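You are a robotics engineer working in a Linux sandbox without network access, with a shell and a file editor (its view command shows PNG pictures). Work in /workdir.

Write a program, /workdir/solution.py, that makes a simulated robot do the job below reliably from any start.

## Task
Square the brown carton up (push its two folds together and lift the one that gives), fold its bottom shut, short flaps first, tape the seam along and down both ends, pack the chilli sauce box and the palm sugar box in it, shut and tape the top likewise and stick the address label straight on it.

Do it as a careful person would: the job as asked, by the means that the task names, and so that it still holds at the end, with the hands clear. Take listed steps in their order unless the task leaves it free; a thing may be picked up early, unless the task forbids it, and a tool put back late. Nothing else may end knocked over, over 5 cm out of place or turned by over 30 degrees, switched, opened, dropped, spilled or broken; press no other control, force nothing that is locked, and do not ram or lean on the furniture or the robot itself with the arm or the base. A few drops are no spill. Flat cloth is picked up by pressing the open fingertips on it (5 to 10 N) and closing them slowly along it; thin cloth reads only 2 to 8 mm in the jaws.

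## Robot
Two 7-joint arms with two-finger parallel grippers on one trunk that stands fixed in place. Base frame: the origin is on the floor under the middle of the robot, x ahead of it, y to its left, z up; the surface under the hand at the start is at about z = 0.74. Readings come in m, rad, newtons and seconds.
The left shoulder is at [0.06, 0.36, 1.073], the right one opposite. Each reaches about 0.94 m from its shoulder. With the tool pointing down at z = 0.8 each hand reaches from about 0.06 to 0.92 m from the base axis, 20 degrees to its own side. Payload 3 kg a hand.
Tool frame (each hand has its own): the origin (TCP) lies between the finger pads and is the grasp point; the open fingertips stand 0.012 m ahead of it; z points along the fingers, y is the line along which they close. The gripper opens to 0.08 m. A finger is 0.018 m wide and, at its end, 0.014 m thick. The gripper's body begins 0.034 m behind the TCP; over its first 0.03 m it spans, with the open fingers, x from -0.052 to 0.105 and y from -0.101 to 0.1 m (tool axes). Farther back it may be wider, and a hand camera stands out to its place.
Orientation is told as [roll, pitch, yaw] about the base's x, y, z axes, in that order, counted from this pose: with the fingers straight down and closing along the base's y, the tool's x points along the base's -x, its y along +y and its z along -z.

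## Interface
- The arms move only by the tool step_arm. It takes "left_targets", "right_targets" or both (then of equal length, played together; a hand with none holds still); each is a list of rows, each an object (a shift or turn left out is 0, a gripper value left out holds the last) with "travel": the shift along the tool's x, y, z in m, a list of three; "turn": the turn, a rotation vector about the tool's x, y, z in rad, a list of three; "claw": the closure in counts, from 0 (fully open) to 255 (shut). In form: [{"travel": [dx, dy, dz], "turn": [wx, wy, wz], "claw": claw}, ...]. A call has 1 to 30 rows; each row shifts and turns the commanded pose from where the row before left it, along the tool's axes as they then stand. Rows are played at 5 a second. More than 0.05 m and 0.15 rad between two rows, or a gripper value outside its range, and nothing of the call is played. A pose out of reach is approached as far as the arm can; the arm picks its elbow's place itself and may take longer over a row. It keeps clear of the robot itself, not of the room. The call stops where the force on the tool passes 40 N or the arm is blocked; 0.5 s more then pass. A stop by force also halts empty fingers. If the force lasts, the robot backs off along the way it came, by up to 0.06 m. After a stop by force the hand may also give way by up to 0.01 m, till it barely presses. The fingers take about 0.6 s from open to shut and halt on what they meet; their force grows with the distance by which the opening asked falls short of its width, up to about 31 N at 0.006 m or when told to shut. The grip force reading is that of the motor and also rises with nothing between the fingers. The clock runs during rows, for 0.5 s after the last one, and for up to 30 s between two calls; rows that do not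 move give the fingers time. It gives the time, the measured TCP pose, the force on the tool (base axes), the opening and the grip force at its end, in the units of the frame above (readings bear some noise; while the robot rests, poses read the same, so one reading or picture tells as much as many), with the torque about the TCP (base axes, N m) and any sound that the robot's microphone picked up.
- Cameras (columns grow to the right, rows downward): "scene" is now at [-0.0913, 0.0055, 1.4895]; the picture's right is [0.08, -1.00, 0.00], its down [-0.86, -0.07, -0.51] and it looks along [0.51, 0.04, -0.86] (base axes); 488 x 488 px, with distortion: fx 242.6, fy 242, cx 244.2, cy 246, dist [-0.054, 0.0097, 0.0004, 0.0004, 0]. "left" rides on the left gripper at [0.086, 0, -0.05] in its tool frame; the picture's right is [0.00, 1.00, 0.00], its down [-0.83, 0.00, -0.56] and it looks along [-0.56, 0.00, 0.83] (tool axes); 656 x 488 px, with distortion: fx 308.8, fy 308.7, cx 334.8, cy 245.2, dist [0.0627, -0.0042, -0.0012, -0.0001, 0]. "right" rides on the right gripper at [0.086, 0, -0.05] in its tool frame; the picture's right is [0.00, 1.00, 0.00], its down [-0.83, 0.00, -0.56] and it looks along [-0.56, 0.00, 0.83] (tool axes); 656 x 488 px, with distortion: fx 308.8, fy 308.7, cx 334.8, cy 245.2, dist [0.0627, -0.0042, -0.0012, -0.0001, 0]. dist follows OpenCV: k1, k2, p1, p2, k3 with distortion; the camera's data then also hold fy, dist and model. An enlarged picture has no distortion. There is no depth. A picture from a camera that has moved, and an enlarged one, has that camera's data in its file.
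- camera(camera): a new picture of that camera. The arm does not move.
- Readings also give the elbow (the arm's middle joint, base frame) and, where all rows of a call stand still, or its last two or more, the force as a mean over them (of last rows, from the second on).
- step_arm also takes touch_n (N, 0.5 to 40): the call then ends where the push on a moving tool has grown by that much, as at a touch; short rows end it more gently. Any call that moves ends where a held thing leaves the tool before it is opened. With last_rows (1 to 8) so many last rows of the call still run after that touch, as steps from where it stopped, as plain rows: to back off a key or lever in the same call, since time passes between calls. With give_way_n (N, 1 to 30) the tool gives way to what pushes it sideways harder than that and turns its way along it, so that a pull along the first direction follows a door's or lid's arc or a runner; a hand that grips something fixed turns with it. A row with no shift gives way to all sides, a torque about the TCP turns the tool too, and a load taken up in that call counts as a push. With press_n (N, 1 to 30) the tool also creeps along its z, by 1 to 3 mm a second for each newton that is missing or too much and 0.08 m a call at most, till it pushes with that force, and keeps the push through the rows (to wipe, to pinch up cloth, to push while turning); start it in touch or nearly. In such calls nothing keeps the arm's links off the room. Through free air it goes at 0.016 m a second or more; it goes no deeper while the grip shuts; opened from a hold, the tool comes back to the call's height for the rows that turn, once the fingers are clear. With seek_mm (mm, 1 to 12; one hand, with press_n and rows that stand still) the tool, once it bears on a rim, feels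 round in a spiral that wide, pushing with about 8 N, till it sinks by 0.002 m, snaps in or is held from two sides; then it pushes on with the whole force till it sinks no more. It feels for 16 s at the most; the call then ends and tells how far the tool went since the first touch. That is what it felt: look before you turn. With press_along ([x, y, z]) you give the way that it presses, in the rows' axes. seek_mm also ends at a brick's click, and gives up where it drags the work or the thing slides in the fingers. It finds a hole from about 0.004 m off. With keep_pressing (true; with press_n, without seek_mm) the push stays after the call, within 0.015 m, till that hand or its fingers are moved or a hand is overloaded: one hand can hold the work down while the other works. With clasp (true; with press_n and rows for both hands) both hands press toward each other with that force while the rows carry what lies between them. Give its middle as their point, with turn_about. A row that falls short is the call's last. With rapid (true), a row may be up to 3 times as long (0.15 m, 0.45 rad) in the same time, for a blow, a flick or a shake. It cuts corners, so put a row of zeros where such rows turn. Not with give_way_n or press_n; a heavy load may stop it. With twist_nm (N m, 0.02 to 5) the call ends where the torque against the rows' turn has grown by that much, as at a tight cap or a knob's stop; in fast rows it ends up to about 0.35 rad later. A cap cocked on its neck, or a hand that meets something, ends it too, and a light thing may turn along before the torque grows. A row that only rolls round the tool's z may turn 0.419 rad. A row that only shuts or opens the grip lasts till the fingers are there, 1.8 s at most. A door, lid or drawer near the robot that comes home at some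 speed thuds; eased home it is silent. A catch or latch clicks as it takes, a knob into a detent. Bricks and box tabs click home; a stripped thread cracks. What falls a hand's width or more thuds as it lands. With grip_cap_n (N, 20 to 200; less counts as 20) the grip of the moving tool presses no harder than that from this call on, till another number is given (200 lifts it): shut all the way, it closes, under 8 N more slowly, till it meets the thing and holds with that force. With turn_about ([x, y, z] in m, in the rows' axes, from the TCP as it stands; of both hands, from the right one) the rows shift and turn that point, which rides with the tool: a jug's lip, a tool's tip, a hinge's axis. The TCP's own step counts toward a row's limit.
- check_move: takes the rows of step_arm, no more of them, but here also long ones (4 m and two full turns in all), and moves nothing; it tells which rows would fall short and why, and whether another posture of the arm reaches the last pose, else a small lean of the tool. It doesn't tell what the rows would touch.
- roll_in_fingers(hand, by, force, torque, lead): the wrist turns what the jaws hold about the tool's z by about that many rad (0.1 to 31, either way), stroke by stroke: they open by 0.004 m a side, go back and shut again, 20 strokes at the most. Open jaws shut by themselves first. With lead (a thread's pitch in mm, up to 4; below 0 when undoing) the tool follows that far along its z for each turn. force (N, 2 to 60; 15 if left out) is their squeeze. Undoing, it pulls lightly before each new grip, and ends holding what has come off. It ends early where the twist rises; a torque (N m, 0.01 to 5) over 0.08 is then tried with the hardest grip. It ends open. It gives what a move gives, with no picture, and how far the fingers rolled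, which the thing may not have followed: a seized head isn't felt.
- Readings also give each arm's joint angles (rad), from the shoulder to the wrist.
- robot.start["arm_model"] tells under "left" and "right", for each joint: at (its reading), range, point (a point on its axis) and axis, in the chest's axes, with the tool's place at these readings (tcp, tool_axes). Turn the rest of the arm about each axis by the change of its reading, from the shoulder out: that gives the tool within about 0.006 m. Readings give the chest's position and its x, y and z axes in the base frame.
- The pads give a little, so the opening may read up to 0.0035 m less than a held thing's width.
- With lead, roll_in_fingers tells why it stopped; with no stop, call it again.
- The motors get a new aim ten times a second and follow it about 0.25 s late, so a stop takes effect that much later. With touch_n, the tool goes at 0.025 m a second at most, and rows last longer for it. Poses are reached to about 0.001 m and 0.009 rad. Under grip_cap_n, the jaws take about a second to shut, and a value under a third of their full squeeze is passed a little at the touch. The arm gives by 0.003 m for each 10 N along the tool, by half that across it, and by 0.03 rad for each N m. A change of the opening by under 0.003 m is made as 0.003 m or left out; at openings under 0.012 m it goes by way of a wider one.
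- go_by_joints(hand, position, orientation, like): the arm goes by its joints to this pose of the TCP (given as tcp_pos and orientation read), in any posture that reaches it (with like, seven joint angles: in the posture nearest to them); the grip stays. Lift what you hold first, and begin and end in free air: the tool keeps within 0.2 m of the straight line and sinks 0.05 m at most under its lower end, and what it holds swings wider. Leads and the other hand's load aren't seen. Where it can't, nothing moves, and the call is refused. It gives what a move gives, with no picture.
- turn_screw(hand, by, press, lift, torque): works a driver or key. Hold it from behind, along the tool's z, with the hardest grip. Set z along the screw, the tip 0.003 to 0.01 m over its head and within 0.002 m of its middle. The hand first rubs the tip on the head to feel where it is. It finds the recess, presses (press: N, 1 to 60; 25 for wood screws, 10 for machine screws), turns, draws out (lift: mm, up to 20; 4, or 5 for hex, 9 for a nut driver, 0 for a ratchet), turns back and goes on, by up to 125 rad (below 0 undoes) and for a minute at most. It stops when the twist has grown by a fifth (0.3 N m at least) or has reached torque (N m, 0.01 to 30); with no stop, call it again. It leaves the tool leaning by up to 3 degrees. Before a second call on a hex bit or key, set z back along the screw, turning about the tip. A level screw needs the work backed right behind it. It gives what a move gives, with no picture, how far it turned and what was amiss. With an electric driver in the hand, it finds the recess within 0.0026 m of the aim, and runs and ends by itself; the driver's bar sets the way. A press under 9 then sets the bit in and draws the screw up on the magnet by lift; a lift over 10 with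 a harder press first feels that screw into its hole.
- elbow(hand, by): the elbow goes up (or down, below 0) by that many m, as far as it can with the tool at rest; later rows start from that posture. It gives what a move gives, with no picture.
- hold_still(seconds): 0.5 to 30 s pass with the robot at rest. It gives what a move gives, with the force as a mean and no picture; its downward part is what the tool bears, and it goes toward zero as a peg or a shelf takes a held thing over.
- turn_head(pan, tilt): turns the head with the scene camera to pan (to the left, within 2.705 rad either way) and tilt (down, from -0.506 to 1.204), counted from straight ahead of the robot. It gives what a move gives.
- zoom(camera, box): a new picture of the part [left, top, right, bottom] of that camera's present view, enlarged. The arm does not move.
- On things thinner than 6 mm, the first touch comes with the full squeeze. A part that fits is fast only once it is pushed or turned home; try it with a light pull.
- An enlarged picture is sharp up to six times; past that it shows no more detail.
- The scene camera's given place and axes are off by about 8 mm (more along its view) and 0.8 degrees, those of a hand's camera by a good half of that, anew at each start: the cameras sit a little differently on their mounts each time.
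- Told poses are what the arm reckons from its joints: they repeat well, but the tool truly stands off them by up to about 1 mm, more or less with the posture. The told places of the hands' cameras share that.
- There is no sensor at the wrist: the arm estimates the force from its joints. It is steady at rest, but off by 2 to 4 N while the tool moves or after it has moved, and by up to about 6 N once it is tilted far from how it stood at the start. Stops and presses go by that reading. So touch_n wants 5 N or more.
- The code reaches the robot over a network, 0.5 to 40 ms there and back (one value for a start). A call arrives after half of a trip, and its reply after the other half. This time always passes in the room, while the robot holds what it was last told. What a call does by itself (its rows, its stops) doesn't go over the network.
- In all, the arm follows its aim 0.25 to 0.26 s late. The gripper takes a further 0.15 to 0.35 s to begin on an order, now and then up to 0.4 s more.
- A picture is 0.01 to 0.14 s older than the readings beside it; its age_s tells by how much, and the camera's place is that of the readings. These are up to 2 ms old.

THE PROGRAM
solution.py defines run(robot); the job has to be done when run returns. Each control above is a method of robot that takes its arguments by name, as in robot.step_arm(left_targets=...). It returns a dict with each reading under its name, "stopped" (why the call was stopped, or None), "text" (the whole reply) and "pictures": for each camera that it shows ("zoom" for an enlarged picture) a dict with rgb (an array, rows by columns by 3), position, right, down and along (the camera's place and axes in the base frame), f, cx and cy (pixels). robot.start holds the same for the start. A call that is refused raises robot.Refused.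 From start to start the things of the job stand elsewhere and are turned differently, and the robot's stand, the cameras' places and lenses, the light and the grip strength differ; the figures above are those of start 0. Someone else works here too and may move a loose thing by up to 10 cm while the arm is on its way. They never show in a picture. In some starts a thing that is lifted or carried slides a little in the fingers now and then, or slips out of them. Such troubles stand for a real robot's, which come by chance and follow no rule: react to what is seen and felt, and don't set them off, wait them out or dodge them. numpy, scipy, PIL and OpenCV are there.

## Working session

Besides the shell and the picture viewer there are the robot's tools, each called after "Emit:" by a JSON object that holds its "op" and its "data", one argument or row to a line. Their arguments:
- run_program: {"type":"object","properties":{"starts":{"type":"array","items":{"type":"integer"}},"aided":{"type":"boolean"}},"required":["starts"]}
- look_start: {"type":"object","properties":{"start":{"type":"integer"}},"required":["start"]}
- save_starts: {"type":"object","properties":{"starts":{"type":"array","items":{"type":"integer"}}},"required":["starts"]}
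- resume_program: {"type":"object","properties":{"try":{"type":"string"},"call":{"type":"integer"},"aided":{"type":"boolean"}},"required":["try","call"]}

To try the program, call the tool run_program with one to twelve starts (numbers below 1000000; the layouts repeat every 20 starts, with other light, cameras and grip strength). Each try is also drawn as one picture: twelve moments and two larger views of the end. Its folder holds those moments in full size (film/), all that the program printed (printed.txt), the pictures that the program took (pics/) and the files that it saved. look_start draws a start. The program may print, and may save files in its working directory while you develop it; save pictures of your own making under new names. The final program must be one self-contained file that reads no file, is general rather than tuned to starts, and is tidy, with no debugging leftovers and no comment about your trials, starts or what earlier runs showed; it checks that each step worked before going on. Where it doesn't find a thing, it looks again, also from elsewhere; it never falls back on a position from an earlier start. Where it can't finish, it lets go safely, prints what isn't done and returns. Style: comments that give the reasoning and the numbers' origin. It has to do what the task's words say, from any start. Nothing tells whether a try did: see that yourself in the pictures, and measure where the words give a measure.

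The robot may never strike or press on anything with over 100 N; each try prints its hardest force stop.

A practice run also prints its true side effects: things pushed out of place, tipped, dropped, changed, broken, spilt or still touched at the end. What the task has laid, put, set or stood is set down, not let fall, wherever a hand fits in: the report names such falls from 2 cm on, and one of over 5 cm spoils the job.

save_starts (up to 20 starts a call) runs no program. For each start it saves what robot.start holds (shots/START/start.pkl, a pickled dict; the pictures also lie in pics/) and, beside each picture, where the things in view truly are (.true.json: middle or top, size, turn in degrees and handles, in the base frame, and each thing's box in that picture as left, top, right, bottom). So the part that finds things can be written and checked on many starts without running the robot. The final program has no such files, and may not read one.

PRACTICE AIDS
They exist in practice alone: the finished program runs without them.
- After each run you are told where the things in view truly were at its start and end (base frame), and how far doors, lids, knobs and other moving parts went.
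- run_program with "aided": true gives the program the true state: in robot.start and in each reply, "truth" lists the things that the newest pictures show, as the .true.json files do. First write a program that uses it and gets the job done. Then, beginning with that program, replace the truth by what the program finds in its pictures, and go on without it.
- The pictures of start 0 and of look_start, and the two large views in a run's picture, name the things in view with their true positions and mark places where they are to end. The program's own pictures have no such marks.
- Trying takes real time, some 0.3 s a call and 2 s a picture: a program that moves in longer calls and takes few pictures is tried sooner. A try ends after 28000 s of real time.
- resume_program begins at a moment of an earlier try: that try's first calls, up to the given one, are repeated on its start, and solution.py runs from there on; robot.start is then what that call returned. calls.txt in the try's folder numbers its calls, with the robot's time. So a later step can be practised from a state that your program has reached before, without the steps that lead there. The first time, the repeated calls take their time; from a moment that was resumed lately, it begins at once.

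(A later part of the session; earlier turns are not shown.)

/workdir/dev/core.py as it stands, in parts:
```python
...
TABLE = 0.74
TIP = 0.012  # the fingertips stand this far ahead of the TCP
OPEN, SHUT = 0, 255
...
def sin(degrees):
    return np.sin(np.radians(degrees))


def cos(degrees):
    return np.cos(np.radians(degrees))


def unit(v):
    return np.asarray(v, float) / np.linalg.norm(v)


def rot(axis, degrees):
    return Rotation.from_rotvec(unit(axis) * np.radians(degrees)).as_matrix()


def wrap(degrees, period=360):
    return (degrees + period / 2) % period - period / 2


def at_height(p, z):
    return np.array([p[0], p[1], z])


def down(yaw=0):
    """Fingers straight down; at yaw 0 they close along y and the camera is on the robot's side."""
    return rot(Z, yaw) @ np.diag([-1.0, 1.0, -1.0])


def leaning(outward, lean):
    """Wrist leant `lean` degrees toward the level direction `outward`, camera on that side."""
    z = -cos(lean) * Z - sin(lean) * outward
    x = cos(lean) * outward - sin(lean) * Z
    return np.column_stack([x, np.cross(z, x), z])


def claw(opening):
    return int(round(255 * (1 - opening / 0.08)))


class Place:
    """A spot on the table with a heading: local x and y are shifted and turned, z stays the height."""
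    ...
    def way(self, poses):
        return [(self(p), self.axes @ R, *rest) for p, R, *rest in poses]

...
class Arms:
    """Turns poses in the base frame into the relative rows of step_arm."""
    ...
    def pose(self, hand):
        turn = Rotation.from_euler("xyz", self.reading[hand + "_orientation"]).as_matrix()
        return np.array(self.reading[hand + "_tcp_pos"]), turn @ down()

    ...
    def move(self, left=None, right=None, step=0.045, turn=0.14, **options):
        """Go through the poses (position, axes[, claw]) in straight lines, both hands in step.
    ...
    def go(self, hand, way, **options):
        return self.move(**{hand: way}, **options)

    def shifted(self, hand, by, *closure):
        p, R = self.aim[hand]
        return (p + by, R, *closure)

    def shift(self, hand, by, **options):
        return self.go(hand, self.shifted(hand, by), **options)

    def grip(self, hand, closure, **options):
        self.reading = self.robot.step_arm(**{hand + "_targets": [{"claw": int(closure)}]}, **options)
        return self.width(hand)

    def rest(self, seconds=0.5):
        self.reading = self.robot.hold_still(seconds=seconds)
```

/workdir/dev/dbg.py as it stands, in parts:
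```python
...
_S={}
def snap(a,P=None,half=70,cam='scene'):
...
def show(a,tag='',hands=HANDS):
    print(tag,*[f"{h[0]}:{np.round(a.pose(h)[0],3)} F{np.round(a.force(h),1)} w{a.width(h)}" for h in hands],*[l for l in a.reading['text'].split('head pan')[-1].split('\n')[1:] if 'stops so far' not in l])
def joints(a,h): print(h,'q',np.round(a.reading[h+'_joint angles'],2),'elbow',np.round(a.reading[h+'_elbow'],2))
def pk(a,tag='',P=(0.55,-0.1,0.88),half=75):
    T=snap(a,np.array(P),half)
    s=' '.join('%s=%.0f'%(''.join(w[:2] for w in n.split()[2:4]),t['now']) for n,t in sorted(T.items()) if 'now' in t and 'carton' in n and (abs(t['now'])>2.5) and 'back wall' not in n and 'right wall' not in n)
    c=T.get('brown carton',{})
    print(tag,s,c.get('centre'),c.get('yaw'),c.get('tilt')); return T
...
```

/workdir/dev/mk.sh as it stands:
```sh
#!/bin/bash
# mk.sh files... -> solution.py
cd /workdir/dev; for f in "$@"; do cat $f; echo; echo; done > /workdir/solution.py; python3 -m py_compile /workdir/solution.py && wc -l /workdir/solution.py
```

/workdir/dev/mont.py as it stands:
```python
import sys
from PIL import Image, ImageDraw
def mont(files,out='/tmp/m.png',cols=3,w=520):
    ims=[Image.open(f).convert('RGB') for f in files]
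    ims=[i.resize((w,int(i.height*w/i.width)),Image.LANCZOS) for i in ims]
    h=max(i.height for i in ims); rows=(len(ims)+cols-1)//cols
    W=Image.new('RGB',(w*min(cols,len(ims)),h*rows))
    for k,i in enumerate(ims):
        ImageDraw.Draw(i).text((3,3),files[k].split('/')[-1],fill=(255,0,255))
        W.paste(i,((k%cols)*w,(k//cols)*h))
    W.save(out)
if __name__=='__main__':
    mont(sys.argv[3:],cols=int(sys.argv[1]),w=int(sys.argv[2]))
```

Emit:
{"op": "run_program", "data": {
  "starts": [21],
  "aided": true
}}

```text
start 21: the program ran to its end; ended at 43 s after 26 calls; force stops 0; side effects: none; picture: runs/037_start21/film.png
truly, at the start (base frame, m): brown carton middle [0.568, -0.043, 0.742], turned -82.0 degrees; chilli sauce box middle [0.486, 0.154, 0.775], turned 1.0 degrees; brown carton inside top [0.524, -0.049, 0.828], turned -82.0 degrees; palm sugar box middle [0.529, 0.325, 0.765], turned 56.0 degrees; address label middle [0.673, 0.227, 0.815], turned -98.0 degrees; label feeder middle [0.699, 0.223, 0.777], turned -98.0 degrees; brown carton back wall middle [0.592, -0.211, 0.752], turned to 178.0 degrees (shut 90.0, open 0.0); brown carton back top flap middle [0.685, -0.198, 0.752], turned to 0.0 degrees (shut 90.0, open 0.0); brown carton front top flap middle [0.661, -0.029, 0.742], turned to 0.0 degrees (shut 90.0, open 0.0); brown carton left wall middle [0.564, -0.008, 0.749], turned to 2.0 degrees (shut 90.0, open 0.0); brown carton left top flap middle [0.653, 0.005, 0.749], turned to 0.0 degrees (shut 90.0, open 0.0); brown carton back bottom flap middle [0.499, -0.224, 0.752], turned to 0.0 degrees (shut 90.0, open 0.0); leaflet middle [0.899, -0.094, 0.873], turned -103.0 degrees; brown carton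 front bottom flap middle [0.476, -0.056, 0.742], turned to 0.0 degrees (shut 90.0, open 0.0); brown carton left bottom flap middle [0.474, -0.02, 0.749], turned to 0.0 degrees (shut 90.0, open 0.0); jar lid middle [0.615, 0.67, 0.755], turned -90.0 degrees
truly, at the end (base frame, m): brown carton middle [0.568, -0.043, 0.742], turned -82.0 degrees; chilli sauce box middle [0.486, 0.154, 0.775], turned 1.0 degrees; brown carton inside top [0.524, -0.049, 0.828], turned -82.0 degrees; palm sugar box middle [0.529, 0.325, 0.765], turned 56.0 degrees; address label middle [0.673, 0.227, 0.815], turned -98.0 degrees; red tape gun middle [0.695, -0.485, 0.769], turned 22.0 degrees; brown carton right wall middle [0.597, -0.246, 0.745], turned to 2.0 degrees (shut 90.0, open 0.0); brown carton right bottom flap middle [0.508, -0.258, 0.745], turned to -0.0 degrees (shut 90.0, open 0.0); brown carton right top flap middle [0.686, -0.233, 0.745], turned to -0.0 degrees (shut 90.0, open 0.0); label feeder middle [0.699, 0.223, 0.777], turned -98.0 degrees; brown carton back wall middle [0.592, -0.211, 0.752], turned to 178.0 degrees (shut 90.0, open 0.0); brown carton back bottom flap middle [0.499, -0.224, 0.752], turned to 0.0 degrees (shut 90.0, open 0.0); brown carton back top flap middle [0.685, -0.198, 0.752], turned to 0.0 degrees (shut 90.0, open 0.0); jar lid middle [0.615, 0.67, 0.755], turned -90.0 degrees
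truly, parts that move: brown carton back wall turns from 90 (shut) to 0 (open) degrees: 178 at the start, 178 to 178 on the way, 178 at the end; brown carton back top flap turns from 90 (shut) to 0 (open) degrees: 0 at the start, 0 to 0 on the way, 0 at the end; brown carton front top flap turns from 90 (shut) to 0 (open) degrees: 0 at the start, 0 to 0 on the way, 0 at the end; brown carton left wall turns from 90 (shut) to 0 (open) degrees: 2 at the start, 2 to 2 on the way, 2 at the end; brown carton left top flap turns from 90 (shut) to 0 (open) degrees: 0 at the start, 0 to 0 on the way, 0 at the end; brown carton back bottom flap turns from 90 (shut) to 0 (open) degrees: 0 at the start, 0 to 0 on the way, 0 at the end; brown carton front bottom flap turns from 90 (shut) to 0 (open) degrees: 0 at the start, 0 to 0 on the way, 0 at the end; brown carton left bottom flap turns from 90 (shut) to 0 (open) degrees: 0 at the start, 0 to 0 on the way, 0 at the end
50 r:[ 0.52  -0.619  0.781] F[0.1 0.8 2.9] w0.0 stopped in row 25 (right hand): the force on the tool changed by as much as was asked; the commanded pose now lies on the row's line, as far along as the tool got
65 r:[ 0.52  -0.621  0.81 ] F[-0.1  0.3  5. ] w0.0 stopped in row 15 (right hand): the force on the tool changed by as much as was asked; the commanded pose now lies on the row's line, as far along as the tool got
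at centre err [-0.0005  0.0004 -0.0019] handle [-0.0941 -0.0177 -0.001 ] tilt 0 F [ 0.1 -1.4  0.7] 0.0595
gripped centre err [-0.0004  0.0004 -0.002 ] handle [-0.0937 -0.0168 -0.0011] tilt 0 F [ 0.  -1.4  0.7] 0.0221
40 centre err [-0.0004  0.0005 -0.0043] handle [-0.0934 -0.0172 -0.0012] tilt 42 F [ 1.5  0.  -1.9] 0.0221
right q [ 0.74 -0.19 -1.11  2.6  -0.29  0.65 -0.51] elbow [ 0.09 -0.43  1.39]
70 centre err [-0.0011 -0.     -0.0114] handle [-0.0941 -0.0175 -0.0013] tilt 76 F [ 1.5  2.1 -1.7] 0.0221
right q [ 0.78  0.26 -1.04  2.23 -0.44  0.54 -1.76] elbow [ 0.2  -0.33  1.37]
90 centre err [-0.0007  0.0006 -0.011 ] handle [-0.0936 -0.0171 -0.0011] tilt 96 F [ 0.2 -0.3 -2.9] 0.0221
right q [-0.91  0.28  0.32  2.12 -1.78 -0.57 -2.02] elbow [ 0.18 -0.47  1.36]
back centre err [-0.0002  0.0008 -0.0024] handle [-0.0939 -0.0171 -0.0018] tilt 0 F [-1.6 -1.7 -0.3] 0.0221
```

```bash
cd /workdir; rm -f /tmp/m.png; python3 dev/mont.py 3 520 $(ls runs/037_start21/pics/*right.png | tail -3)
```

```text
(no output)
```

View /tmp/m.png

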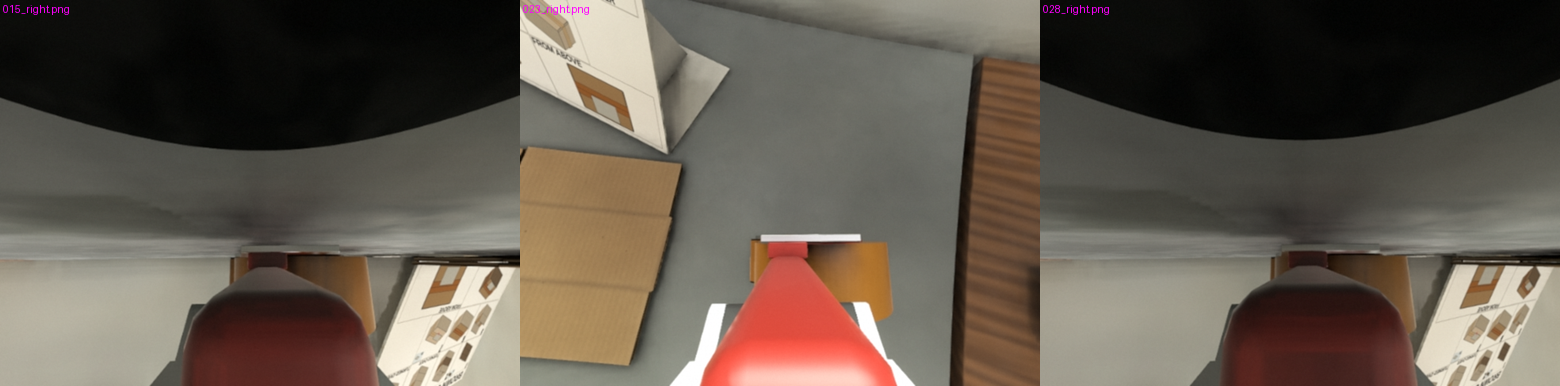

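```bash
cd /workdir/dev; cat > carton.py <<'E'
# ---------------------------------------------------------------- carton
# In the carton's place, y runs along the seam to the left and x away from the robot.
HALF_LONG, HALF_WIDE = 0.122, 0.087  # to the middle of the board, which is 4 mm thick
BOARD = 0.002                        # half that thickness
WALL, FLAP = 0.101, 0.086
RIM_BOTTOM_UP = TABLE + FLAP + WALL  # height of the long flaps' creases; the short flaps' lie a board lower
RIM_UPRIGHT = TABLE + 0.004 + WALL
REST = {"left": (np.array([0.42, 0.33, 1.08]), down()), "right": (np.array([0.45, -0.50, 1.08]), down())}


def fold_hands(hinge, short_up, long_up, squeeze, leans, sinks):
    """Both hands at the two folds of the sleeve, whose lower walls rise from the crease at `hinge`."""
    folds = (0.237 * (cos(long_up) * Y + sin(long_up) * Z), 0.167 * (sin(short_up) * Z - cos(short_up) * Y))
    across = unit(folds[0] - folds[1])
    poses = []
    for side, fold, lean, sink in zip((1, -1), folds, leans, sinks):
        R = leaning(side * Y, lean)
        touch = (TABLE + BOARD - sink) * Z + fold + side * across * (BOARD - squeeze / 2)
        p = touch - R @ (-0.009, 0, TIP)  # the fingertips' inner edge is what bears on the fold
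        p[2] = max(p[2], TABLE + TIP + 0.0015)
        poses += hinge.way([(p, R, claw(0.06))])
    return poses


# short wall's and long wall's rise (deg), squeeze (m), the hands' leans (deg), how far under each fold
# they bear (m), and the share of the way to the work place.  The creases spring back by about half,
# so they are bent on to 134 degrees, a degree short of where they lock, before the long wall is laid down.
SQUARING = (
    (0, 5, 0.014, (-10, -3), (0, 0), 0), (0, 15, 0.014, (-5, 0), (0.0005, 0), 0),
    (0, 30, 0.011, (5, 0), (0.0015, 0), 0), (10, 40, 0.005, (20, 5), (0.003, 0.004), 0.15),
    (20, 50, 0.002, (35, 15), (0.004, 0.004), 0.5), (35, 60, 0, (50, 30), (0.005, 0.004), 0.85),
    (52, 70, -0.001, (60, 45), (0.006, 0.004), 1), (62, 72, -0.001, (62, 52), (0.006, 0.005), 1),
    (70, 50, -0.003, (45, 62), (0.005, 0.007), 1), (70, 28, -0.006, (30, 65), (0.004, 0.008), 1),
    (77, 13, -0.008, (28, 70), (0.004, 0.008), 1), (85, 5, -0.008, (30, 80), (0.004, 0.010), 1))


def square_up(arms, hinge, work):
    """Push the folds together and lift the left one; ends with the sleeve on its long wall at `work`."""
    wide = fold_hands(hinge, 2, 0, -0.016, (-10, -3), (0, 0))
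    for height, step in ((0.92, 0.045), (0.775, 0.045), (TABLE + TIP + 0.0015, 0.005)):
        arms.move(*[(at_height(p, height), R, c) for p, R, c in wide], step=step)
    arms.move(*fold_hands(hinge, 0, 0, 0.014, (-10, -3), (0, 0)), step=0.003); show(arms,'squeezed')
    end = work(0, -HALF_LONG + BOARD, 0)
    for *shape, share in SQUARING:
        spot = hinge.origin + share * (end - hinge.origin)
        arms.move(*fold_hands(Place(*spot[:2], hinge.yaw + share * (work.yaw - hinge.yaw)), *shape), step=0.01)
        show(arms,shape[:2])
    along = work.axes @ Y
    arms.move([arms.shifted("left", 0.02 * along), arms.shifted("left", 0.03 * along + 0.08 * Z)],
              [arms.shifted("right", -0.02 * along), arms.shifted("right", -0.04 * along)], step=0.02)


def clasp_hands(place, point, roll, lean, gap):
    """Both hands with their spread fingertips on the end walls at `point` = (x, z).

    At roll 0 the cameras point down, at 90 toward the robot, at 180 up; `lean` swings the wrists
    toward the cameras' side, about the line through the fingertips.
    """
    poses = []
    for side in (1, -1):
        R = rot(Y, roll) @ leaning(side * Y, 90 + lean)
        reach = TIP * cos(lean) + 0.009 * abs(sin(lean))
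        tip = np.array([point[0], side * (HALF_LONG + BOARD + gap + reach - TIP * cos(lean)), point[1]])
        poses += place.way([(tip - TIP * R[:, 2], R, claw(0.045))])
    return poses


def tip_over(arms, start, end, outline, point, rolls, leans):
    """Clasp the carton by its end walls at `point`, turn its near side up and set it down at `end`.

    `outline` is (half depth, height) of the carton as it stands.
    """
    corners = np.array([(x - point[0], 0, z - point[1]) for x in (-outline[0], outline[0])
                        for z in (TABLE, TABLE + outline[1])])
    clear = clasp_hands(start, point, rolls[0], leans[0], 0.025)
    arms.move(*clear)
    arms.move(*clasp_hands(start, point, rolls[0], leans[0], 0.004), step=0.01)
    arms.move(*clasp_hands(start, point, rolls[0], leans[0], -0.004), step=0.002); show(arms,'clasp')
    last_x = -(rot(Y, rolls[1] - rolls[0]) @ corners.mean(0))[0]
    ways = []
    for share in np.linspace(0, 1, 1 + round(abs(rolls[1] - rolls[0]) / 7.5)):
        roll = share * (rolls[1] - rolls[0])
        height = TABLE - min((corners @ rot(Y, roll).T)[:, 2])
        spot = start.origin + share * (end.origin - start.origin)
        place = Place(*spot[:2], start.yaw + share * (end.yaw - start.yaw))
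        x, lean = point[0] + share * (last_x - point[0]), leans[0] + share * (leans[1] - leans[0])
        ways.append(clasp_hands(place, (x, height + 0.015), rolls[0] + roll, lean, -0.004))
    arms.move(*map(list, zip(*ways)), step=0.015); show(arms,'turned'); pk(arms,'air')
    arms.move(*clasp_hands(end, (last_x, height - 0.001), rolls[1], leans[1], -0.004), step=0.003); show(arms,'down')
    arms.move(*clasp_hands(end, (last_x, height), rolls[1], leans[1], 0.03), step=0.005)
E
cat > truth.py <<'E'
# ---- truth-backed perception (development only)
def T_all(a):
    a.robot.turn_head(pan=-0.15,tilt=0.85); _S.pop('sc',None)
    return snap(a)
def see_flat(T):
    c=T['brown carton']; P=Place(*c['centre'][:2],c['yaw']+90); return Place(*P(0,-0.1185,0)[:2],P.yaw)
def see_box(T,n): t=T[n]; return Place(*t['centre'][:2],wrap(t['yaw'],180))
def see_standing(a,sign=1):
    T=pk(a,'carton'); t=T['brown carton']; yaw=wrap(t['yaw']+90-15,180)+15
    P=Place(*t['centre'][:2],yaw); return Place(*P(sign*0.087,0,0)[:2],yaw)
E
cat > boxes.py <<'E'
# ---------------------------------------------------------------- boxes
def box_hand(box, height, heading):
    """Fingers down across the box, at whichever of its two headings is nearer to `heading`."""
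    return box(0, 0, height), down(heading + wrap(box.yaw - heading, 180))


def move_box(arms, box, top, spot):
    p, R = box_hand(box, top - 0.01, -20)
    arms.go("left", [(at_height(p, 0.93), R, OPEN), (p + 0.04 * Z, R)])
    arms.go("left", (p, R), step=0.015)
    arms.grip("left", SHUT); arms.rest(); show(arms,'gripped',['left'])
    arms.shift("left", 0.01*Z); arms.rest(); show(arms,'lifted',['left'])
    q, S = spot(0, 0, p[2]), rot(Z, wrap(spot.yaw - box.yaw, 180)) @ R
    arms.go("left", [(p + 0.07 * Z, R), (q + 0.07 * Z, S), (q + 0.01 * Z, S)], step=0.03)
    arms.go("left", (q, S), step=0.004)
    arms.grip("left", OPEN)
    arms.shift("left", 0.12 * Z)
E
cat > /tmp/x.py <<'E'
def run(robot):
    a=Arms(robot); a.move(*REST.values()); T=T_all(a)
    work=Place(0.53,-0.08,15)
    move_box(a,see_box(T,'chilli sauce box'),0.81,Place(0.52,0.425,0))
    square_up(a,see_flat(T),work); pk(a,'squared'); joints(a,'left'); joints(a,'right')
    tip_over(a,work,work,(WALL/2+FLAP,0.178),(0,0.875),(90,180),(0,0)); joints(a,'left'); joints(a,'right')
    print(see_standing(a))
E
./mk.sh core.py dbg.py truth.py boxes.py carton.py gun.py /tmp/x.py
```

```text
362 /workdir/solution.py
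```

Emit:
{"op": "run_program", "data": {
  "starts": [21],
  "aided": true
}}

```text
start 21: the program ran to its end; ended at 61 s after 40 calls; force stops 0; side effects: none; picture: runs/038_start21/film.png
truly, at the start (base frame, m): brown carton middle [0.568, -0.043, 0.742], turned -82.0 degrees; chilli sauce box middle [0.486, 0.154, 0.775], turned 1.0 degrees; brown carton inside top [0.524, -0.049, 0.828], turned -82.0 degrees; palm sugar box middle [0.529, 0.325, 0.765], turned 56.0 degrees; address label middle [0.673, 0.227, 0.815], turned -98.0 degrees; label feeder middle [0.699, 0.223, 0.777], turned -98.0 degrees; brown carton back wall middle [0.592, -0.211, 0.752], turned to 178.0 degrees (shut 90.0, open 0.0); brown carton back top flap middle [0.685, -0.198, 0.752], turned to 0.0 degrees (shut 90.0, open 0.0); brown carton front top flap middle [0.661, -0.029, 0.742], turned to 0.0 degrees (shut 90.0, open 0.0); brown carton left wall middle [0.564, -0.008, 0.749], turned to 2.0 degrees (shut 90.0, open 0.0); brown carton left top flap middle [0.653, 0.005, 0.749], turned to 0.0 degrees (shut 90.0, open 0.0); brown carton back bottom flap middle [0.499, -0.224, 0.752], turned to 0.0 degrees (shut 90.0, open 0.0); leaflet middle [0.899, -0.094, 0.873], turned -103.0 degrees; brown carton front bottom flap middle [0.476, -0.056, 0.742], turned to 0.0 degrees (shut 90.0, open 0.0); brown carton left bottom flap middle [0.474, -0.02, 0.749], turned to 0.0 degrees (shut 90.0, open 0.0); jar lid middle [0.615, 0.67, 0.755], turned -90.0 degrees
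truly, at the end (base frame, m): brown carton middle [0.443, -0.097, 0.876], turned -72.0 degrees; chilli sauce box middle [0.519, 0.426, 0.775], turned 1.0 degrees; palm sugar box middle [0.529, 0.325, 0.765], turned 56.0 degrees; address label middle [0.673, 0.227, 0.815], turned -98.0 degrees; brown carton right wall middle [0.565, -0.195, 0.876], turned to 83.8 degrees (shut 90.0, open 0.0); brown carton left wall middle [0.491, 0.037, 0.876], turned to 83.8 degrees (shut 90.0, open 0.0); brown carton right top flap middle [0.565, -0.195, 0.787], turned to 0.1 degrees (shut 90.0, open 0.0); brown carton right bottom flap middle [0.564, -0.194, 0.966], turned to 1.0 degrees (shut 90.0, open 0.0); brown carton left top flap middle [0.491, 0.037, 0.787], turned to 0.0 degrees (shut 90.0, open 0.0); brown carton left bottom flap middle [0.491, 0.037, 0.966], turned to 0.0 degrees (shut 90.0, open 0.0); brown carton back wall middle [0.613, -0.061, 0.876], turned to 96.2 degrees (shut 90.0, open 0.0); brown carton back top flap middle [0.613, -0.061, 0.783], turned to 0.2 degrees (shut 90.0, open 0.0); brown carton back bottom flap middle [0.613, -0.061, 0.97], turned to 0.0 degrees (shut 90.0, open 0.0); brown carton front top flap middle [0.443, -0.097, 0.783], turned to 1.0 degrees (shut 90.0, open 0.0); brown carton front bottom flap middle [0.443, -0.097, 0.97], turned to 0.0 degrees (shut 90.0, open 0.0); label feeder middle [0.699, 0.223, 0.777], turned -98.0 degrees
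truly, parts that move: brown carton back wall turns from 90 (shut) to 0 (open) degrees: 178 at the start, 58.9 to 178 on the way, 96.2 at the end; brown carton back top flap turns from 90 (shut) to 0 (open) degrees: 0 at the start, 0 to 0.2 on the way, 0.2 at the end; brown carton front top flap turns from 90 (shut) to 0 (open) degrees: 0 at the start, 0 to 1.3 on the way, 1 at the end; brown carton left wall turns from 90 (shut) to 0 (open) degrees: 2 at the start, 2 to 121.1 on the way, 83.8 at the end; brown carton left top flap turns from 90 (shut) to 0 (open) degrees: 0 at the start, 0 to 0 on the way, 0 at the end; brown carton back bottom flap turns from 90 (shut) to 0 (open) degrees: 0 at the start, 0 to 0 on the way, 0 at the end; brown carton front bottom flap turns from 90 (shut) to 0 (open) degrees: 0 at the start, 0 to 0 on the way, 0 at the end; brown carton left bottom flap turns from 90 (shut) to 0 (open) degrees: 0 at the start, 0 to 0 on the way, 0 at the end
gripped l:[0.486 0.154 0.8  ] F[-0.6 -1.3  2.3] w0.055
lifted l:[0.485 0.154 0.81 ] F[ 0.5 -0.9 -8.3] w0.055
squeezed l:[0.551 0.084 0.754] F[-1.4 17.9  0.4] w0.06 r:[ 0.608 -0.337  0.754] F[  3.5 -16.8   1.5] w0.06
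[0, 5] l:[0.551 0.084 0.773] F[-0.3 15.5 -1.7] w0.06 r:[ 0.608 -0.338  0.754] F[  3.3 -17.3   0.7] w0.06
[0, 15] l:[0.552 0.077 0.815] F[-0.7 15.7  0.3] w0.06 r:[ 0.609 -0.338  0.755] F[  2.8 -17.8   0.8] w0.06
[0, 30] l:[0.556 0.056 0.871] F[-2.4 13.2  4.2] w0.06 r:[ 0.609 -0.34   0.755] F[  3.4 -16.8   0.1] w0.06
[10, 40] l:[0.552 0.03  0.902] F[-3.3 11.3  4.3] w0.06 r:[ 0.608 -0.342  0.779] F[ 1.8 -9.3  1.6] w0.06
[20, 50] l:[ 0.54  -0.011  0.928] F[1.4 6.2 5.1] w0.06 r:[ 0.607 -0.346  0.805] F[ 1.4 -4.2  0. ] w0.06
[35, 60] l:[ 0.534 -0.056  0.947] F[1.5 7.6 6.2] w0.06 r:[ 0.601 -0.34   0.839] F[-0.5 -3.3 -1.8] w0.06
[52, 70] l:[ 0.535 -0.101  0.958] F[ 1.4  1.  -1.5] w0.06 r:[ 0.592 -0.313  0.871] F[ 0.7 -4.4 -2.5] w0.06
[62, 72] l:[ 0.537 -0.109  0.961] F[-0.4  0.5 -2.3] w0.06 r:[ 0.586 -0.289  0.883] F[ 0.  -4.7 -3.3] w0.06
[70, 50] l:[ 0.517 -0.03   0.922] F[ 0.5 -1.1 -2.2] w0.06 r:[ 0.58  -0.27   0.889] F[ 0.4 -5.1 -0.4] w0.06
[70, 28] l:[0.501 0.025 0.854] F[ 0.4 -0.5 -1.2] w0.06 r:[ 0.58  -0.271  0.889] F[-0.1 -4.9 -2. ] w0.06
[77, 13] l:[0.497 0.049 0.798] F[-4.3 10.2  3.2] w0.06 r:[ 0.577 -0.256  0.898] F[  2.6 -11.9   4.2] w0.06
[85, 5] l:[0.494 0.051 0.762] F[-1.  -1.8  3.3] w0.06 r:[ 0.568 -0.229  0.895] F[ 0.8 -6.5 -3. ] w0.06
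squared lewa=71 [0.533, -0.081, 0.742] -75.0 0
left q [-0.5   0.54  0.96  2.57  0.06 -0.06 -1.06] elbow [0.27 0.4  1.32]
right q [-0.54  0.67  0.39  1.94  0.93  1.5  -2.53] elbow [ 0.3  -0.46  1.27]
clasp l:[0.496 0.053 0.876] F[-3.6 14.7  3.7] w0.0439 r:[ 0.565 -0.213  0.876] F[  4.5 -14.2   3.2] w0.0461
turned l:[0.54  0.063 0.891] F[-4.5 10.9  2. ] w0.0451 r:[ 0.609 -0.2    0.892] F[  2.  -12.5   3.8] w0.0451
air lewa=90 [0.444, -0.102, 0.88] -75.0 90
down l:[0.539 0.062 0.877] F[-3.8  9.9  5.4] w0.0451 r:[ 0.609 -0.2    0.876] F[  3.8 -13.3   4. ] w0.0451
left q [-1.07  1.34  1.23  2.35  1.35  0.41  0.13] elbow [0.28 0.6  1.12]
right q [-0.3   0.84  0.18  1.73  1.13  1.7   0.58] elbow [ 0.34 -0.43  1.22]
carton lewa=84 [0.443, -0.097, 0.876] -72.0 90
(0.5257, -0.0701, 18.0 deg)
```

```bash
cd /workdir/dev; python3 - <<'E'
s=open('carton.py').read()
a=s.index('def fold_hands'); b=s.index('def clasp_hands')
new='''def fold_hands(hinge, short_up, long_up, squeeze, leans, overlap, lift=0.0):
    """Both hands at the two folds of the sleeve, whose lower walls rise from the crease at `hinge`.

    Each fold bears on the inner side of a pair of fingers, `overlap` above their tips.
    """
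    long_out, short_out = rot(X, long_up) @ -Z, rot(X, -short_up) @ -Z
    crease = (TABLE + lift + 2 * BOARD * cos(min(short_up, long_up))) * Z
    folds = (crease + 0.24 * rot(X, long_up) @ Y, crease - 0.17 * rot(X, -short_up) @ Y)
    across = unit(folds[0] - folds[1])
    poses = []
    for side, fold, lean in zip((1, -1), folds, leans):
        R = leaning(side * Y, lean)
        # The creases lie on the board's inner face; the finger meets the outer edge of one of the two walls.
        edge = fold + 2 * BOARD * max(side * long_out, -side * short_out, key=lambda out: out @ R[:, 0])
        p = edge - side * across * squeeze / 2 - R @ (-0.009, 0, TIP - overlap)
        p[2] = max(p[2], TABLE + 0.0015 + TIP * cos(lean) + 0.009 * abs(sin(lean)))
        poses += hinge.way([(p, R, claw(0.06))])
    return poses


# Rise of the short and the long wall (deg), squeeze (m), the hands' leans (deg), overlap (m), lift (m) and
# share of the way to the work place.  Once the left fold is up, the two folds are kept level, so that the
# push runs square to the fingers.  The creases spring back, so they are bent on to 132 degrees (they lock
# at 135) before the long wall is laid down.  The left hand leans just enough to clear the wall above it.
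SQUARING = (
    (0, 5, 0.014, (-3, 0), 0.004, 0, 0), (0, 15, 0.013, (0, 0), 0.004, 0, 0), (0, 30, 0.011, (0, 0), 0.004, 0, 0),
    (12, 32, 0.008, (3, 3), 0.006, 0, 0), (25, 33, 0.006, (5, 5), 0.009, 0, 0), (36, 33, 0.004, (7, 5), 0.011, 0, 0),
    (44, 34, 0.004, (9, 5), 0.011, 0.003, 0), (54, 37, 0.004, (13, 5), 0.011, 0.003, 0.5),
    (64, 40, 0.004, (19, 5), 0.011, 0.003, 1), (75, 43, 0.004, (28, 5), 0.011, 0, 1), (86, 46, 0.003, (38, 5), 0.011, 0, 1),
    (86, 28, 0.002, (38, 5), 0.009, 0, 1), (87, 14, 0.001, (34, 5), 0.007, 0, 1), (88, 5, 0, (30, 5), 0.005, 0, 1))


def square_up(arms, hinge, work):
    """Push the folds together and lift the left one; ends with the sleeve on its long wall at `work`."""
    wide = fold_hands(hinge, 0, 0, -0.016, (-3, 0), 0.004)
    for height, step in ((0.92, 0.045), (0.775, 0.045), (wide[0][0][2], 0.005)):
        arms.move(*[(at_height(p, height), R, c) for p, R, c in wide], step=step)
    arms.move(*fold_hands(hinge, 0, 0, 0.014, (-3, 0), 0.004), step=0.003); show(arms,'squeezed')
    end = work(0, -0.12, 0)
    for *shape, share in SQUARING:
        spot = hinge.origin + share * (end - hinge.origin)
        arms.move(*fold_hands(Place(*spot[:2], hinge.yaw + share * (work.yaw - hinge.yaw)), *shape), step=0.01)
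        show(arms,shape[:2])
        if shape[0] in (36,64,86): pk(arms)
    along = work.axes @ Y
    arms.move([arms.shifted("left", 0.02 * along), arms.shifted("left", 0.03 * along + 0.08 * Z)],
              [arms.shifted("right", -0.03 * along), arms.shifted("right", -0.08 * along)], step=0.02)


'''
s=s[:a]+new+s[b:]
s=s.replace("clear = clasp_hands(start, point, rolls[0], leans[0], 0.025)","clear = clasp_hands(start, point, rolls[0], leans[0], 0.05)")
open('carton.py','w').write(s)
E
cat > flaps.py <<'E'
# ---------------------------------------------------------------- flaps
def on_flap(crease, inward, angle, reach, R, span=(-0.014, 0.014), face=1):
    """The pose in which a fingertip bears on a flap that stands `angle` inward of upright.

    The tip lies `reach` from the crease, on the flap's outer face (1) or its inner one (-1);
    `span` is where the tip is along the tool's y (shut fingers, if left out).
    """
    corners = np.array([(x, y, TIP) for x in (-0.009, 0.009) for y in span]) @ R.T
    along = cos(angle) * Z + sin(angle) * inward
    normal = face * (sin(angle) * Z - cos(angle) * inward)
    sideways = np.cross(along, normal)
    tip = corners.mean(0)
    return (crease + (reach - tip @ along) * along - (tip @ sideways) * sideways
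            + (BOARD - (corners @ normal).min()) * normal, R)


def raised(pose, by, *closure):
    return (pose[0] + by * Z, pose[1], *closure)


def spread(arms, carton, rim, sides):
    """Bend long flaps outward (side 1: the far one), so that a hand has room between them.

    The empty carton weighs 1 N and would topple, so the left hand bears on a short flap's edge meanwhile.
    """
    R = leaning(Y, 10)
    edge = (np.array([0, HALF_LONG, rim - 2 * BOARD + FLAP]) - R @ (0, 0, TIP), R)
    R = leaning(-Y, 10)
    ways = [[on_flap(np.array([side * HALF_WIDE, -0.01, rim]), -side * X, angle, reach, R, face=-1)
             for angle, reach in ((18, 0.07), (0, 0.068), (-20, 0.066), (-40, 0.064), (-65, 0.062), (-90, 0.06))]
            for side in sides]
    arms.move(carton.way([raised(edge, 0.06, claw(0.06))]), carton.way([raised(ways[0][0], 0.08, SHUT)]))
    arms.go("left", carton.way([raised(edge, 0.008)]))
    arms.go("left", carton.way([raised(edge, -0.002)]), step=0.003); show(arms,'hold')
    for way in ways:
        arms.go("right", carton.way([raised(way[0], 0.05), way[0]]))
        arms.go("right", carton.way(way[1:]), step=0.01); show(arms,'out'); pk(arms)
        arms.go("right", carton.way([way[-2], way[-3], raised(way[-3], 0.07)]), step=0.025)
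    arms.shift("left", 0.05 * Z)


def shut_flaps(arms, carton, rim):
    """Fold the short flaps, then the near and the far long one; ends with the left hand holding these two."""
    # The short flaps go in together, so that the pushes cancel.  The right hand's open fingers end on both;
    # it stands 35 mm beyond the seam with its camera over the spread flap, to leave room for the near flap.
    low = rim - 2 * BOARD
    left = [on_flap(np.array([-0.01, HALF_LONG, low]), -Y, angle, reach, leaning(Y, 70))
            for angle, reach in ((-14, 0.07), (0, 0.068), (15, 0.063), (35, 0.055), (60, 0.045), (80, 0.037), (90, 0.033), (90, 0.033), (90, 0.033))]
    right = [on_flap(np.array([0.035, -HALF_LONG, low]), Y, angle, reach, down(180), span=(0.040, 0.054))
             for angle, reach in ((-14, 0.074), (0, 0.072), (14, 0.071), (28, 0.07), (40, 0.07), (50, 0.07), (60, 0.07), (75, 0.072), (90, 0.075))]
    arms.move(carton.way([raised(left[0], 0.06, SHUT), left[0]]), carton.way([raised(right[0], 0.06, OPEN), right[0]]))
    arms.move(carton.way(left[1:4]), carton.way(right[1:4]), step=0.008); show(arms,'35'); pk(arms)
    arms.move(carton.way(left[4:]), carton.way(right[4:]), step=0.008); show(arms,'shorts'); pk(arms)
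    joints(arms,'left'); joints(arms,'right')

    # The near flap: the fingertip slides toward the crease as it pushes, which holds the carton down.
    R = leaning(rot(Z, -25) @ -X, 45)
    near = [on_flap(np.array([-HALF_WIDE, 0.035, rim]), X, angle, reach, R)
            for angle, reach in ((-14, 0.074), (0, 0.072), (20, 0.064), (42, 0.056), (65, 0.052), (90, 0.05))]
    clear = arms.shifted("left", carton.axes @ (0, 0.06, 0.04))
    arms.go("left", [clear] + carton.way([(np.array([-0.15, 0.15, rim + 0.08]), R), near[0]]))
    arms.go("left", carton.way(near[1:4]), step=0.008); show(arms,'near 42'); pk(arms); joints(arms,'left')
    # Half shut, it already keeps the short flaps down, so the right hand can leave.
    arms.go("right", [arms.shifted("right", 0.09 * Z), *carton.way([(np.array([0.1, -0.08, rim + 0.12]), leaning(-Y, 10), claw(0.06))])])
    arms.go("left", carton.way(near[4:]), step=0.008); show(arms,'near 90'); pk(arms)

    # The far flap is drawn in by the farther of two open fingers; the nearer one then lands on the near flap.
    R = leaning(-Y, 10)
    far = [on_flap(np.array([HALF_WIDE, -0.06, rim]), -X, angle, reach, R, span=(0.030, 0.044))
           for angle, reach in ((-30, 0.076), (-15, 0.076), (0, 0.075), (20, 0.07), (45, 0.06), (70, 0.053), (90, 0.05))]
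    behind = (np.array([HALF_WIDE + FLAP + 0.005, -0.06, rim + 0.04]) - R @ (0, 0.030, TIP), R)
    arms.go("right", carton.way([raised(behind, 0.06), behind]))
    arms.go("right", carton.way(far[:3]), step=0.008); show(arms,'far 0'); pk(arms)
    arms.go("right", carton.way(far[3:]), step=0.008); show(arms,'far 90'); pk(arms)

    R = leaning(Y, 15)
    hold = on_flap(np.array([0, 0.075, rim]), -X, 90, 0, R)
    arms.go("left", [arms.shifted("left", carton.axes @ (-0.02, 0.02, 0.04)), *carton.way([raised(hold, 0.04, claw(0.06)), raised(hold, 0.01)])])
    arms.go("left", carton.way([raised(hold, -0.002)]), step=0.004)
    arms.shift("right", carton.axes @ (0, -0.03, 0.08)); show(arms,'held'); pk(arms)
E
cat > /tmp/x.py <<'E'
def run(robot):
    a=Arms(robot); a.move(*REST.values()); T=T_all(a)
    work=Place(0.53,-0.08,15)
    move_box(a,see_box(T,'chilli sauce box'),0.81,Place(0.52,0.425,0))
    square_up(a,see_flat(T),work); pk(a,'squared'); joints(a,'left'); joints(a,'right')
    tip_over(a,work,work,(WALL/2+FLAP,0.178),(0,0.875),(90,180),(0,0))
    c=see_standing(a); print(c)
    a.move([a.shifted('left',work.axes@(0,0.05,0.2)),(work(0,0.2,1.12),work.axes@down(0))],[a.shifted('right',work.axes@(0,-0.05,0.2)),(work(0,-0.2,1.12),work.axes@down(0))])
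    spread(a,c,RIM_BOTTOM_UP,[1]); c=see_standing(a); print(c)
    shut_flaps(a,c,RIM_BOTTOM_UP)
E
./mk.sh core.py dbg.py truth.py boxes.py carton.py flaps.py gun.py /tmp/x.py; python3 -c "
exec(open('/workdir/dev/core.py').read())
print(leaning(-Y,10)[:,1], down(180)[:,1])"
```

```text
454 /workdir/solution.py
[-1.  0.  0.] [-1.2246468e-16 -1.0000000e+00  0.0000000e+00]
```

```bash
cd /workdir/dev; sed -i 's/span=(0.030, 0.044))/span=(-0.044, -0.030))/; s/R @ (0, 0.030, TIP)/R @ (0, -0.030, TIP)/' flaps.py; ./mk.sh core.py dbg.py truth.py boxes.py carton.py flaps.py gun.py /tmp/x.py
```

```text
454 /workdir/solution.py
```

Emit:
{"op": "run_program", "data": {
  "starts": [21],
  "aided": true
}}

```text
start 21: the program crashed; ended at 30 s after 20 calls; force stops 1, the hardest at 40 N; side effects: kit carton back is still touched; kit carton left is still touched; picture: runs/039_start21/film.png
truly, at the start (base frame, m): brown carton middle [0.568, -0.043, 0.742], turned -82.0 degrees; chilli sauce box middle [0.486, 0.154, 0.775], turned 1.0 degrees; brown carton inside top [0.524, -0.049, 0.828], turned -82.0 degrees; palm sugar box middle [0.529, 0.325, 0.765], turned 56.0 degrees; address label middle [0.673, 0.227, 0.815], turned -98.0 degrees; label feeder middle [0.699, 0.223, 0.777], turned -98.0 degrees; brown carton back wall middle [0.592, -0.211, 0.752], turned to 178.0 degrees (shut 90.0, open 0.0); brown carton back top flap middle [0.685, -0.198, 0.752], turned to 0.0 degrees (shut 90.0, open 0.0); brown carton front top flap middle [0.661, -0.029, 0.742], turned to 0.0 degrees (shut 90.0, open 0.0); brown carton left wall middle [0.564, -0.008, 0.749], turned to 2.0 degrees (shut 90.0, open 0.0); brown carton left top flap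 middle [0.653, 0.005, 0.749], turned to 0.0 degrees (shut 90.0, open 0.0); brown carton back bottom flap middle [0.499, -0.224, 0.752], turned to 0.0 degrees (shut 90.0, open 0.0); leaflet middle [0.899, -0.094, 0.873], turned -103.0 degrees; brown carton front bottom flap middle [0.476, -0.056, 0.742], turned to 0.0 degrees (shut 90.0, open 0.0); brown carton left bottom flap middle [0.474, -0.02, 0.749], turned to 0.0 degrees (shut 90.0, open 0.0); jar lid middle [0.615, 0.67, 0.755], turned -90.0 degrees
truly, at the end (base frame, m): brown carton middle [0.57, -0.053, 0.794], turned -82.0 degrees; chilli sauce box middle [0.52, 0.426, 0.775], turned 0.0 degrees; brown carton inside top [0.531, -0.091, 0.875], turned -82.0 degrees; palm sugar box middle [0.529, 0.325, 0.765], turned 56.0 degrees; address label middle [0.673, 0.227, 0.815], turned -98.0 degrees; brown carton left wall middle [0.567, -0.028, 0.84], turned to 20.3 degrees (shut 90.0, open 0.0); brown carton right wall middle [0.597, -0.248, 0.747], turned to 20.3 degrees (shut 90.0, open 0.0); brown carton back wall middle [0.594, -0.223, 0.793], turned to 159.7 degrees (shut 90.0, open 0.0); brown carton right bottom flap middle [0.508, -0.261, 0.747], turned to -0.0 degrees (shut 90.0, open 0.0); brown carton left bottom flap middle [0.478, -0.04, 0.84], turned to -0.0 degrees (shut 90.0, open 0.0); brown carton left top flap middle [0.656, -0.015, 0.84], turned to 0.0 degrees (shut 90.0, open 0.0); brown carton right top flap middle [0.686, -0.236, 0.747], turned to 0.8 degrees (shut 90.0, open 0.0); brown carton back bottom flap middle [0.501, -0.236, 0.793], turned to 0.0 degrees (shut 90.0, open 0.0); brown carton back top flap middle [0.687, -0.21, 0.793], turned to 0.0 degrees (shut 90.0, open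 0.0); brown carton front bottom flap middle [0.477, -0.066, 0.794], turned to 0.0 degrees (shut 90.0, open 0.0); brown carton front top flap middle [0.663, -0.04, 0.793], turned to -0.0 degrees (shut 90.0, open 0.0)
truly, parts that move: brown carton back wall turns from 90 (shut) to 0 (open) degrees: 178 at the start, 159.7 to 178 on the way, 159.7 at the end; brown carton back top flap turns from 90 (shut) to 0 (open) degrees: 0 at the start, 0 to 0 on the way, 0 at the end; brown carton front top flap turns from 90 (shut) to 0 (open) degrees: 0 at the start, 0 to 0 on the way, -0 at the end; brown carton left wall turns from 90 (shut) to 0 (open) degrees: 2 at the start, 2 to 20.3 on the way, 20.3 at the end; brown carton left top flap turns from 90 (shut) to 0 (open) degrees: 0 at the start, 0 to 0 on the way, 0 at the end; brown carton back bottom flap turns from 90 (shut) to 0 (open) degrees: 0 at the start, 0 to 0 on the way, 0 at the end; brown carton front bottom flap turns from 90 (shut) to 0 (open) degrees: 0 at the start, 0 to 0 on the way, 0 at the end; brown carton left bottom flap turns from 90 (shut) to 0 (open) degrees: 0 at the start, 0 to 0 on the way, -0 at the end
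gripped l:[0.486 0.154 0.8  ] F[-0.8 -0.3  1.2] w0.055
lifted l:[0.486 0.154 0.81 ] F[ 0.  -1.6 -7.1] w0.055
squeezed l:[0.55  0.085 0.757] F[-2.3 16.   2.7] w0.06 r:[ 0.609 -0.338  0.756] F[  2.7 -14.3   3.4] w0.06
[0, 5] l:[0.55  0.085 0.775] F[ 0.3 14.4 -2.2] w0.06 r:[ 0.608 -0.338  0.756] F[  2.3 -14.    0.2] w0.06
[0, 15] l:[0.551 0.08  0.808] F[-1.6 14.9 -2.2] w0.06 r:[ 0.61  -0.34   0.756] F[  2.1 -15.7  -1.4] w0.06
Traceback (most recent call last):
  File "solution.py", line 447, in run
    square_up(a,see_flat(T),work); pk(a,'squared'); joints(a,'left'); joints(a,'right')
    ~~~~~~~~~^^^^^^^^^^^^^^^^^^^^
  File "solution.py", line 286, in square_up
    arms.move(*fold_hands(Place(*spot[:2], hinge.yaw + share * (work.yaw - hinge.yaw)), *shape), step=0.01)
    ~~~~~~~~~^^^^^^^^^^^^^^^^^^^^^^^^^^^^^^^^^^^^^^^^^^^^^^^^^^^^^^^^^^^^^^^^^^^^^^^^^^^^^^^^^^^^^^^^^^^^^^
  File "solution.py", line 143, in move
    raise Trouble(stopped or f"the {short[0]} arm fell short of its aim")
<run_path>.Trouble: stopped in row 7 (right hand): the force on the tool passed its limit at 40 N (the readings are from after the stop); the commanded pose is now the measured one
```

```bash
cd /workdir; d=$(ls -d runs/* | tail -1); head -n 26 $d/printed.txt | cut -c1-130
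```

```text
gripped l:[0.486 0.154 0.8  ] F[-0.8 -0.3  1.2] w0.055
lifted l:[0.486 0.154 0.81 ] F[ 0.  -1.6 -7.1] w0.055
squeezed l:[0.55  0.085 0.757] F[-2.3 16.   2.7] w0.06 r:[ 0.609 -0.338  0.756] F[  2.7 -14.3   3.4] w0.06
[0, 5] l:[0.55  0.085 0.775] F[ 0.3 14.4 -2.2] w0.06 r:[ 0.608 -0.338  0.756] F[  2.3 -14.    0.2] w0.06
[0, 15] l:[0.551 0.08  0.808] F[-1.6 14.9 -2.2] w0.06 r:[ 0.61  -0.34   0.756] F[  2.1 -15.7  -1.4] w0.06
Traceback (most recent call last):
  File "solution.py", line 447, in run
    square_up(a,see_flat(T),work); pk(a,'squared'); joints(a,'left'); joints(a,'right')
    ~~~~~~~~~^^^^^^^^^^^^^^^^^^^^
  File "solution.py", line 286, in square_up
    arms.move(*fold_hands(Place(*spot[:2], hinge.yaw + share * (work.yaw - hinge.yaw)), *shape), step=0.01)
    ~~~~~~~~~^^^^^^^^^^^^^^^^^^^^^^^^^^^^^^^^^^^^^^^^^^^^^^^^^^^^^^^^^^^^^^^^^^^^^^^^^^^^^^^^^^^^^^^^^^^^^^
  File "solution.py", line 143, in move
    raise Trouble(stopped or f"the {short[0]} arm fell short of its aim")
<run_path>.Trouble: stopped in row 7 (right hand): the force on the tool passed its limit at 40 N (the readings are from after the
```

```bash
cd /workdir/dev; python3 - <<'E'
s=open('carton.py').read()
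s=s.replace("(0, 5, 0.014, (-3, 0), 0.004, 0, 0), (0, 15, 0.013, (0, 0), 0.004, 0, 0), (0, 30, 0.011, (0, 0), 0.004, 0, 0),","(0, 5, 0.014, (-5, -3), 0.007, 0, 0), (0, 15, 0.012, (0, -3), 0.007, 0, 0), (0, 30, 0.010, (0, -3), 0.007, 0, 0),")
s=s.replace("(12, 32, 0.008, (3, 3), 0.006, 0, 0), (25, 33, 0.006, (5, 5), 0.009, 0, 0)","(12, 32, 0.008, (3, 0), 0.008, 0, 0), (25, 33, 0.006, (5, 3), 0.010, 0, 0)")
s=s.replace("(-3, 0), 0.004)","(-5, -3), 0.008)")
open('carton.py','w').write(s)
s=open('/tmp/x.py').read()
s=s.replace("def run(robot):","def run(robot):\n    try: job(robot)\n    except Trouble as e: print('TROUBLE',e)\ndef job(robot):")
open('/tmp/x.py','w').write(s)
E
./mk.sh core.py dbg.py truth.py boxes.py carton.py flaps.py gun.py /tmp/x.py
```

```text
457 /workdir/solution.py
```

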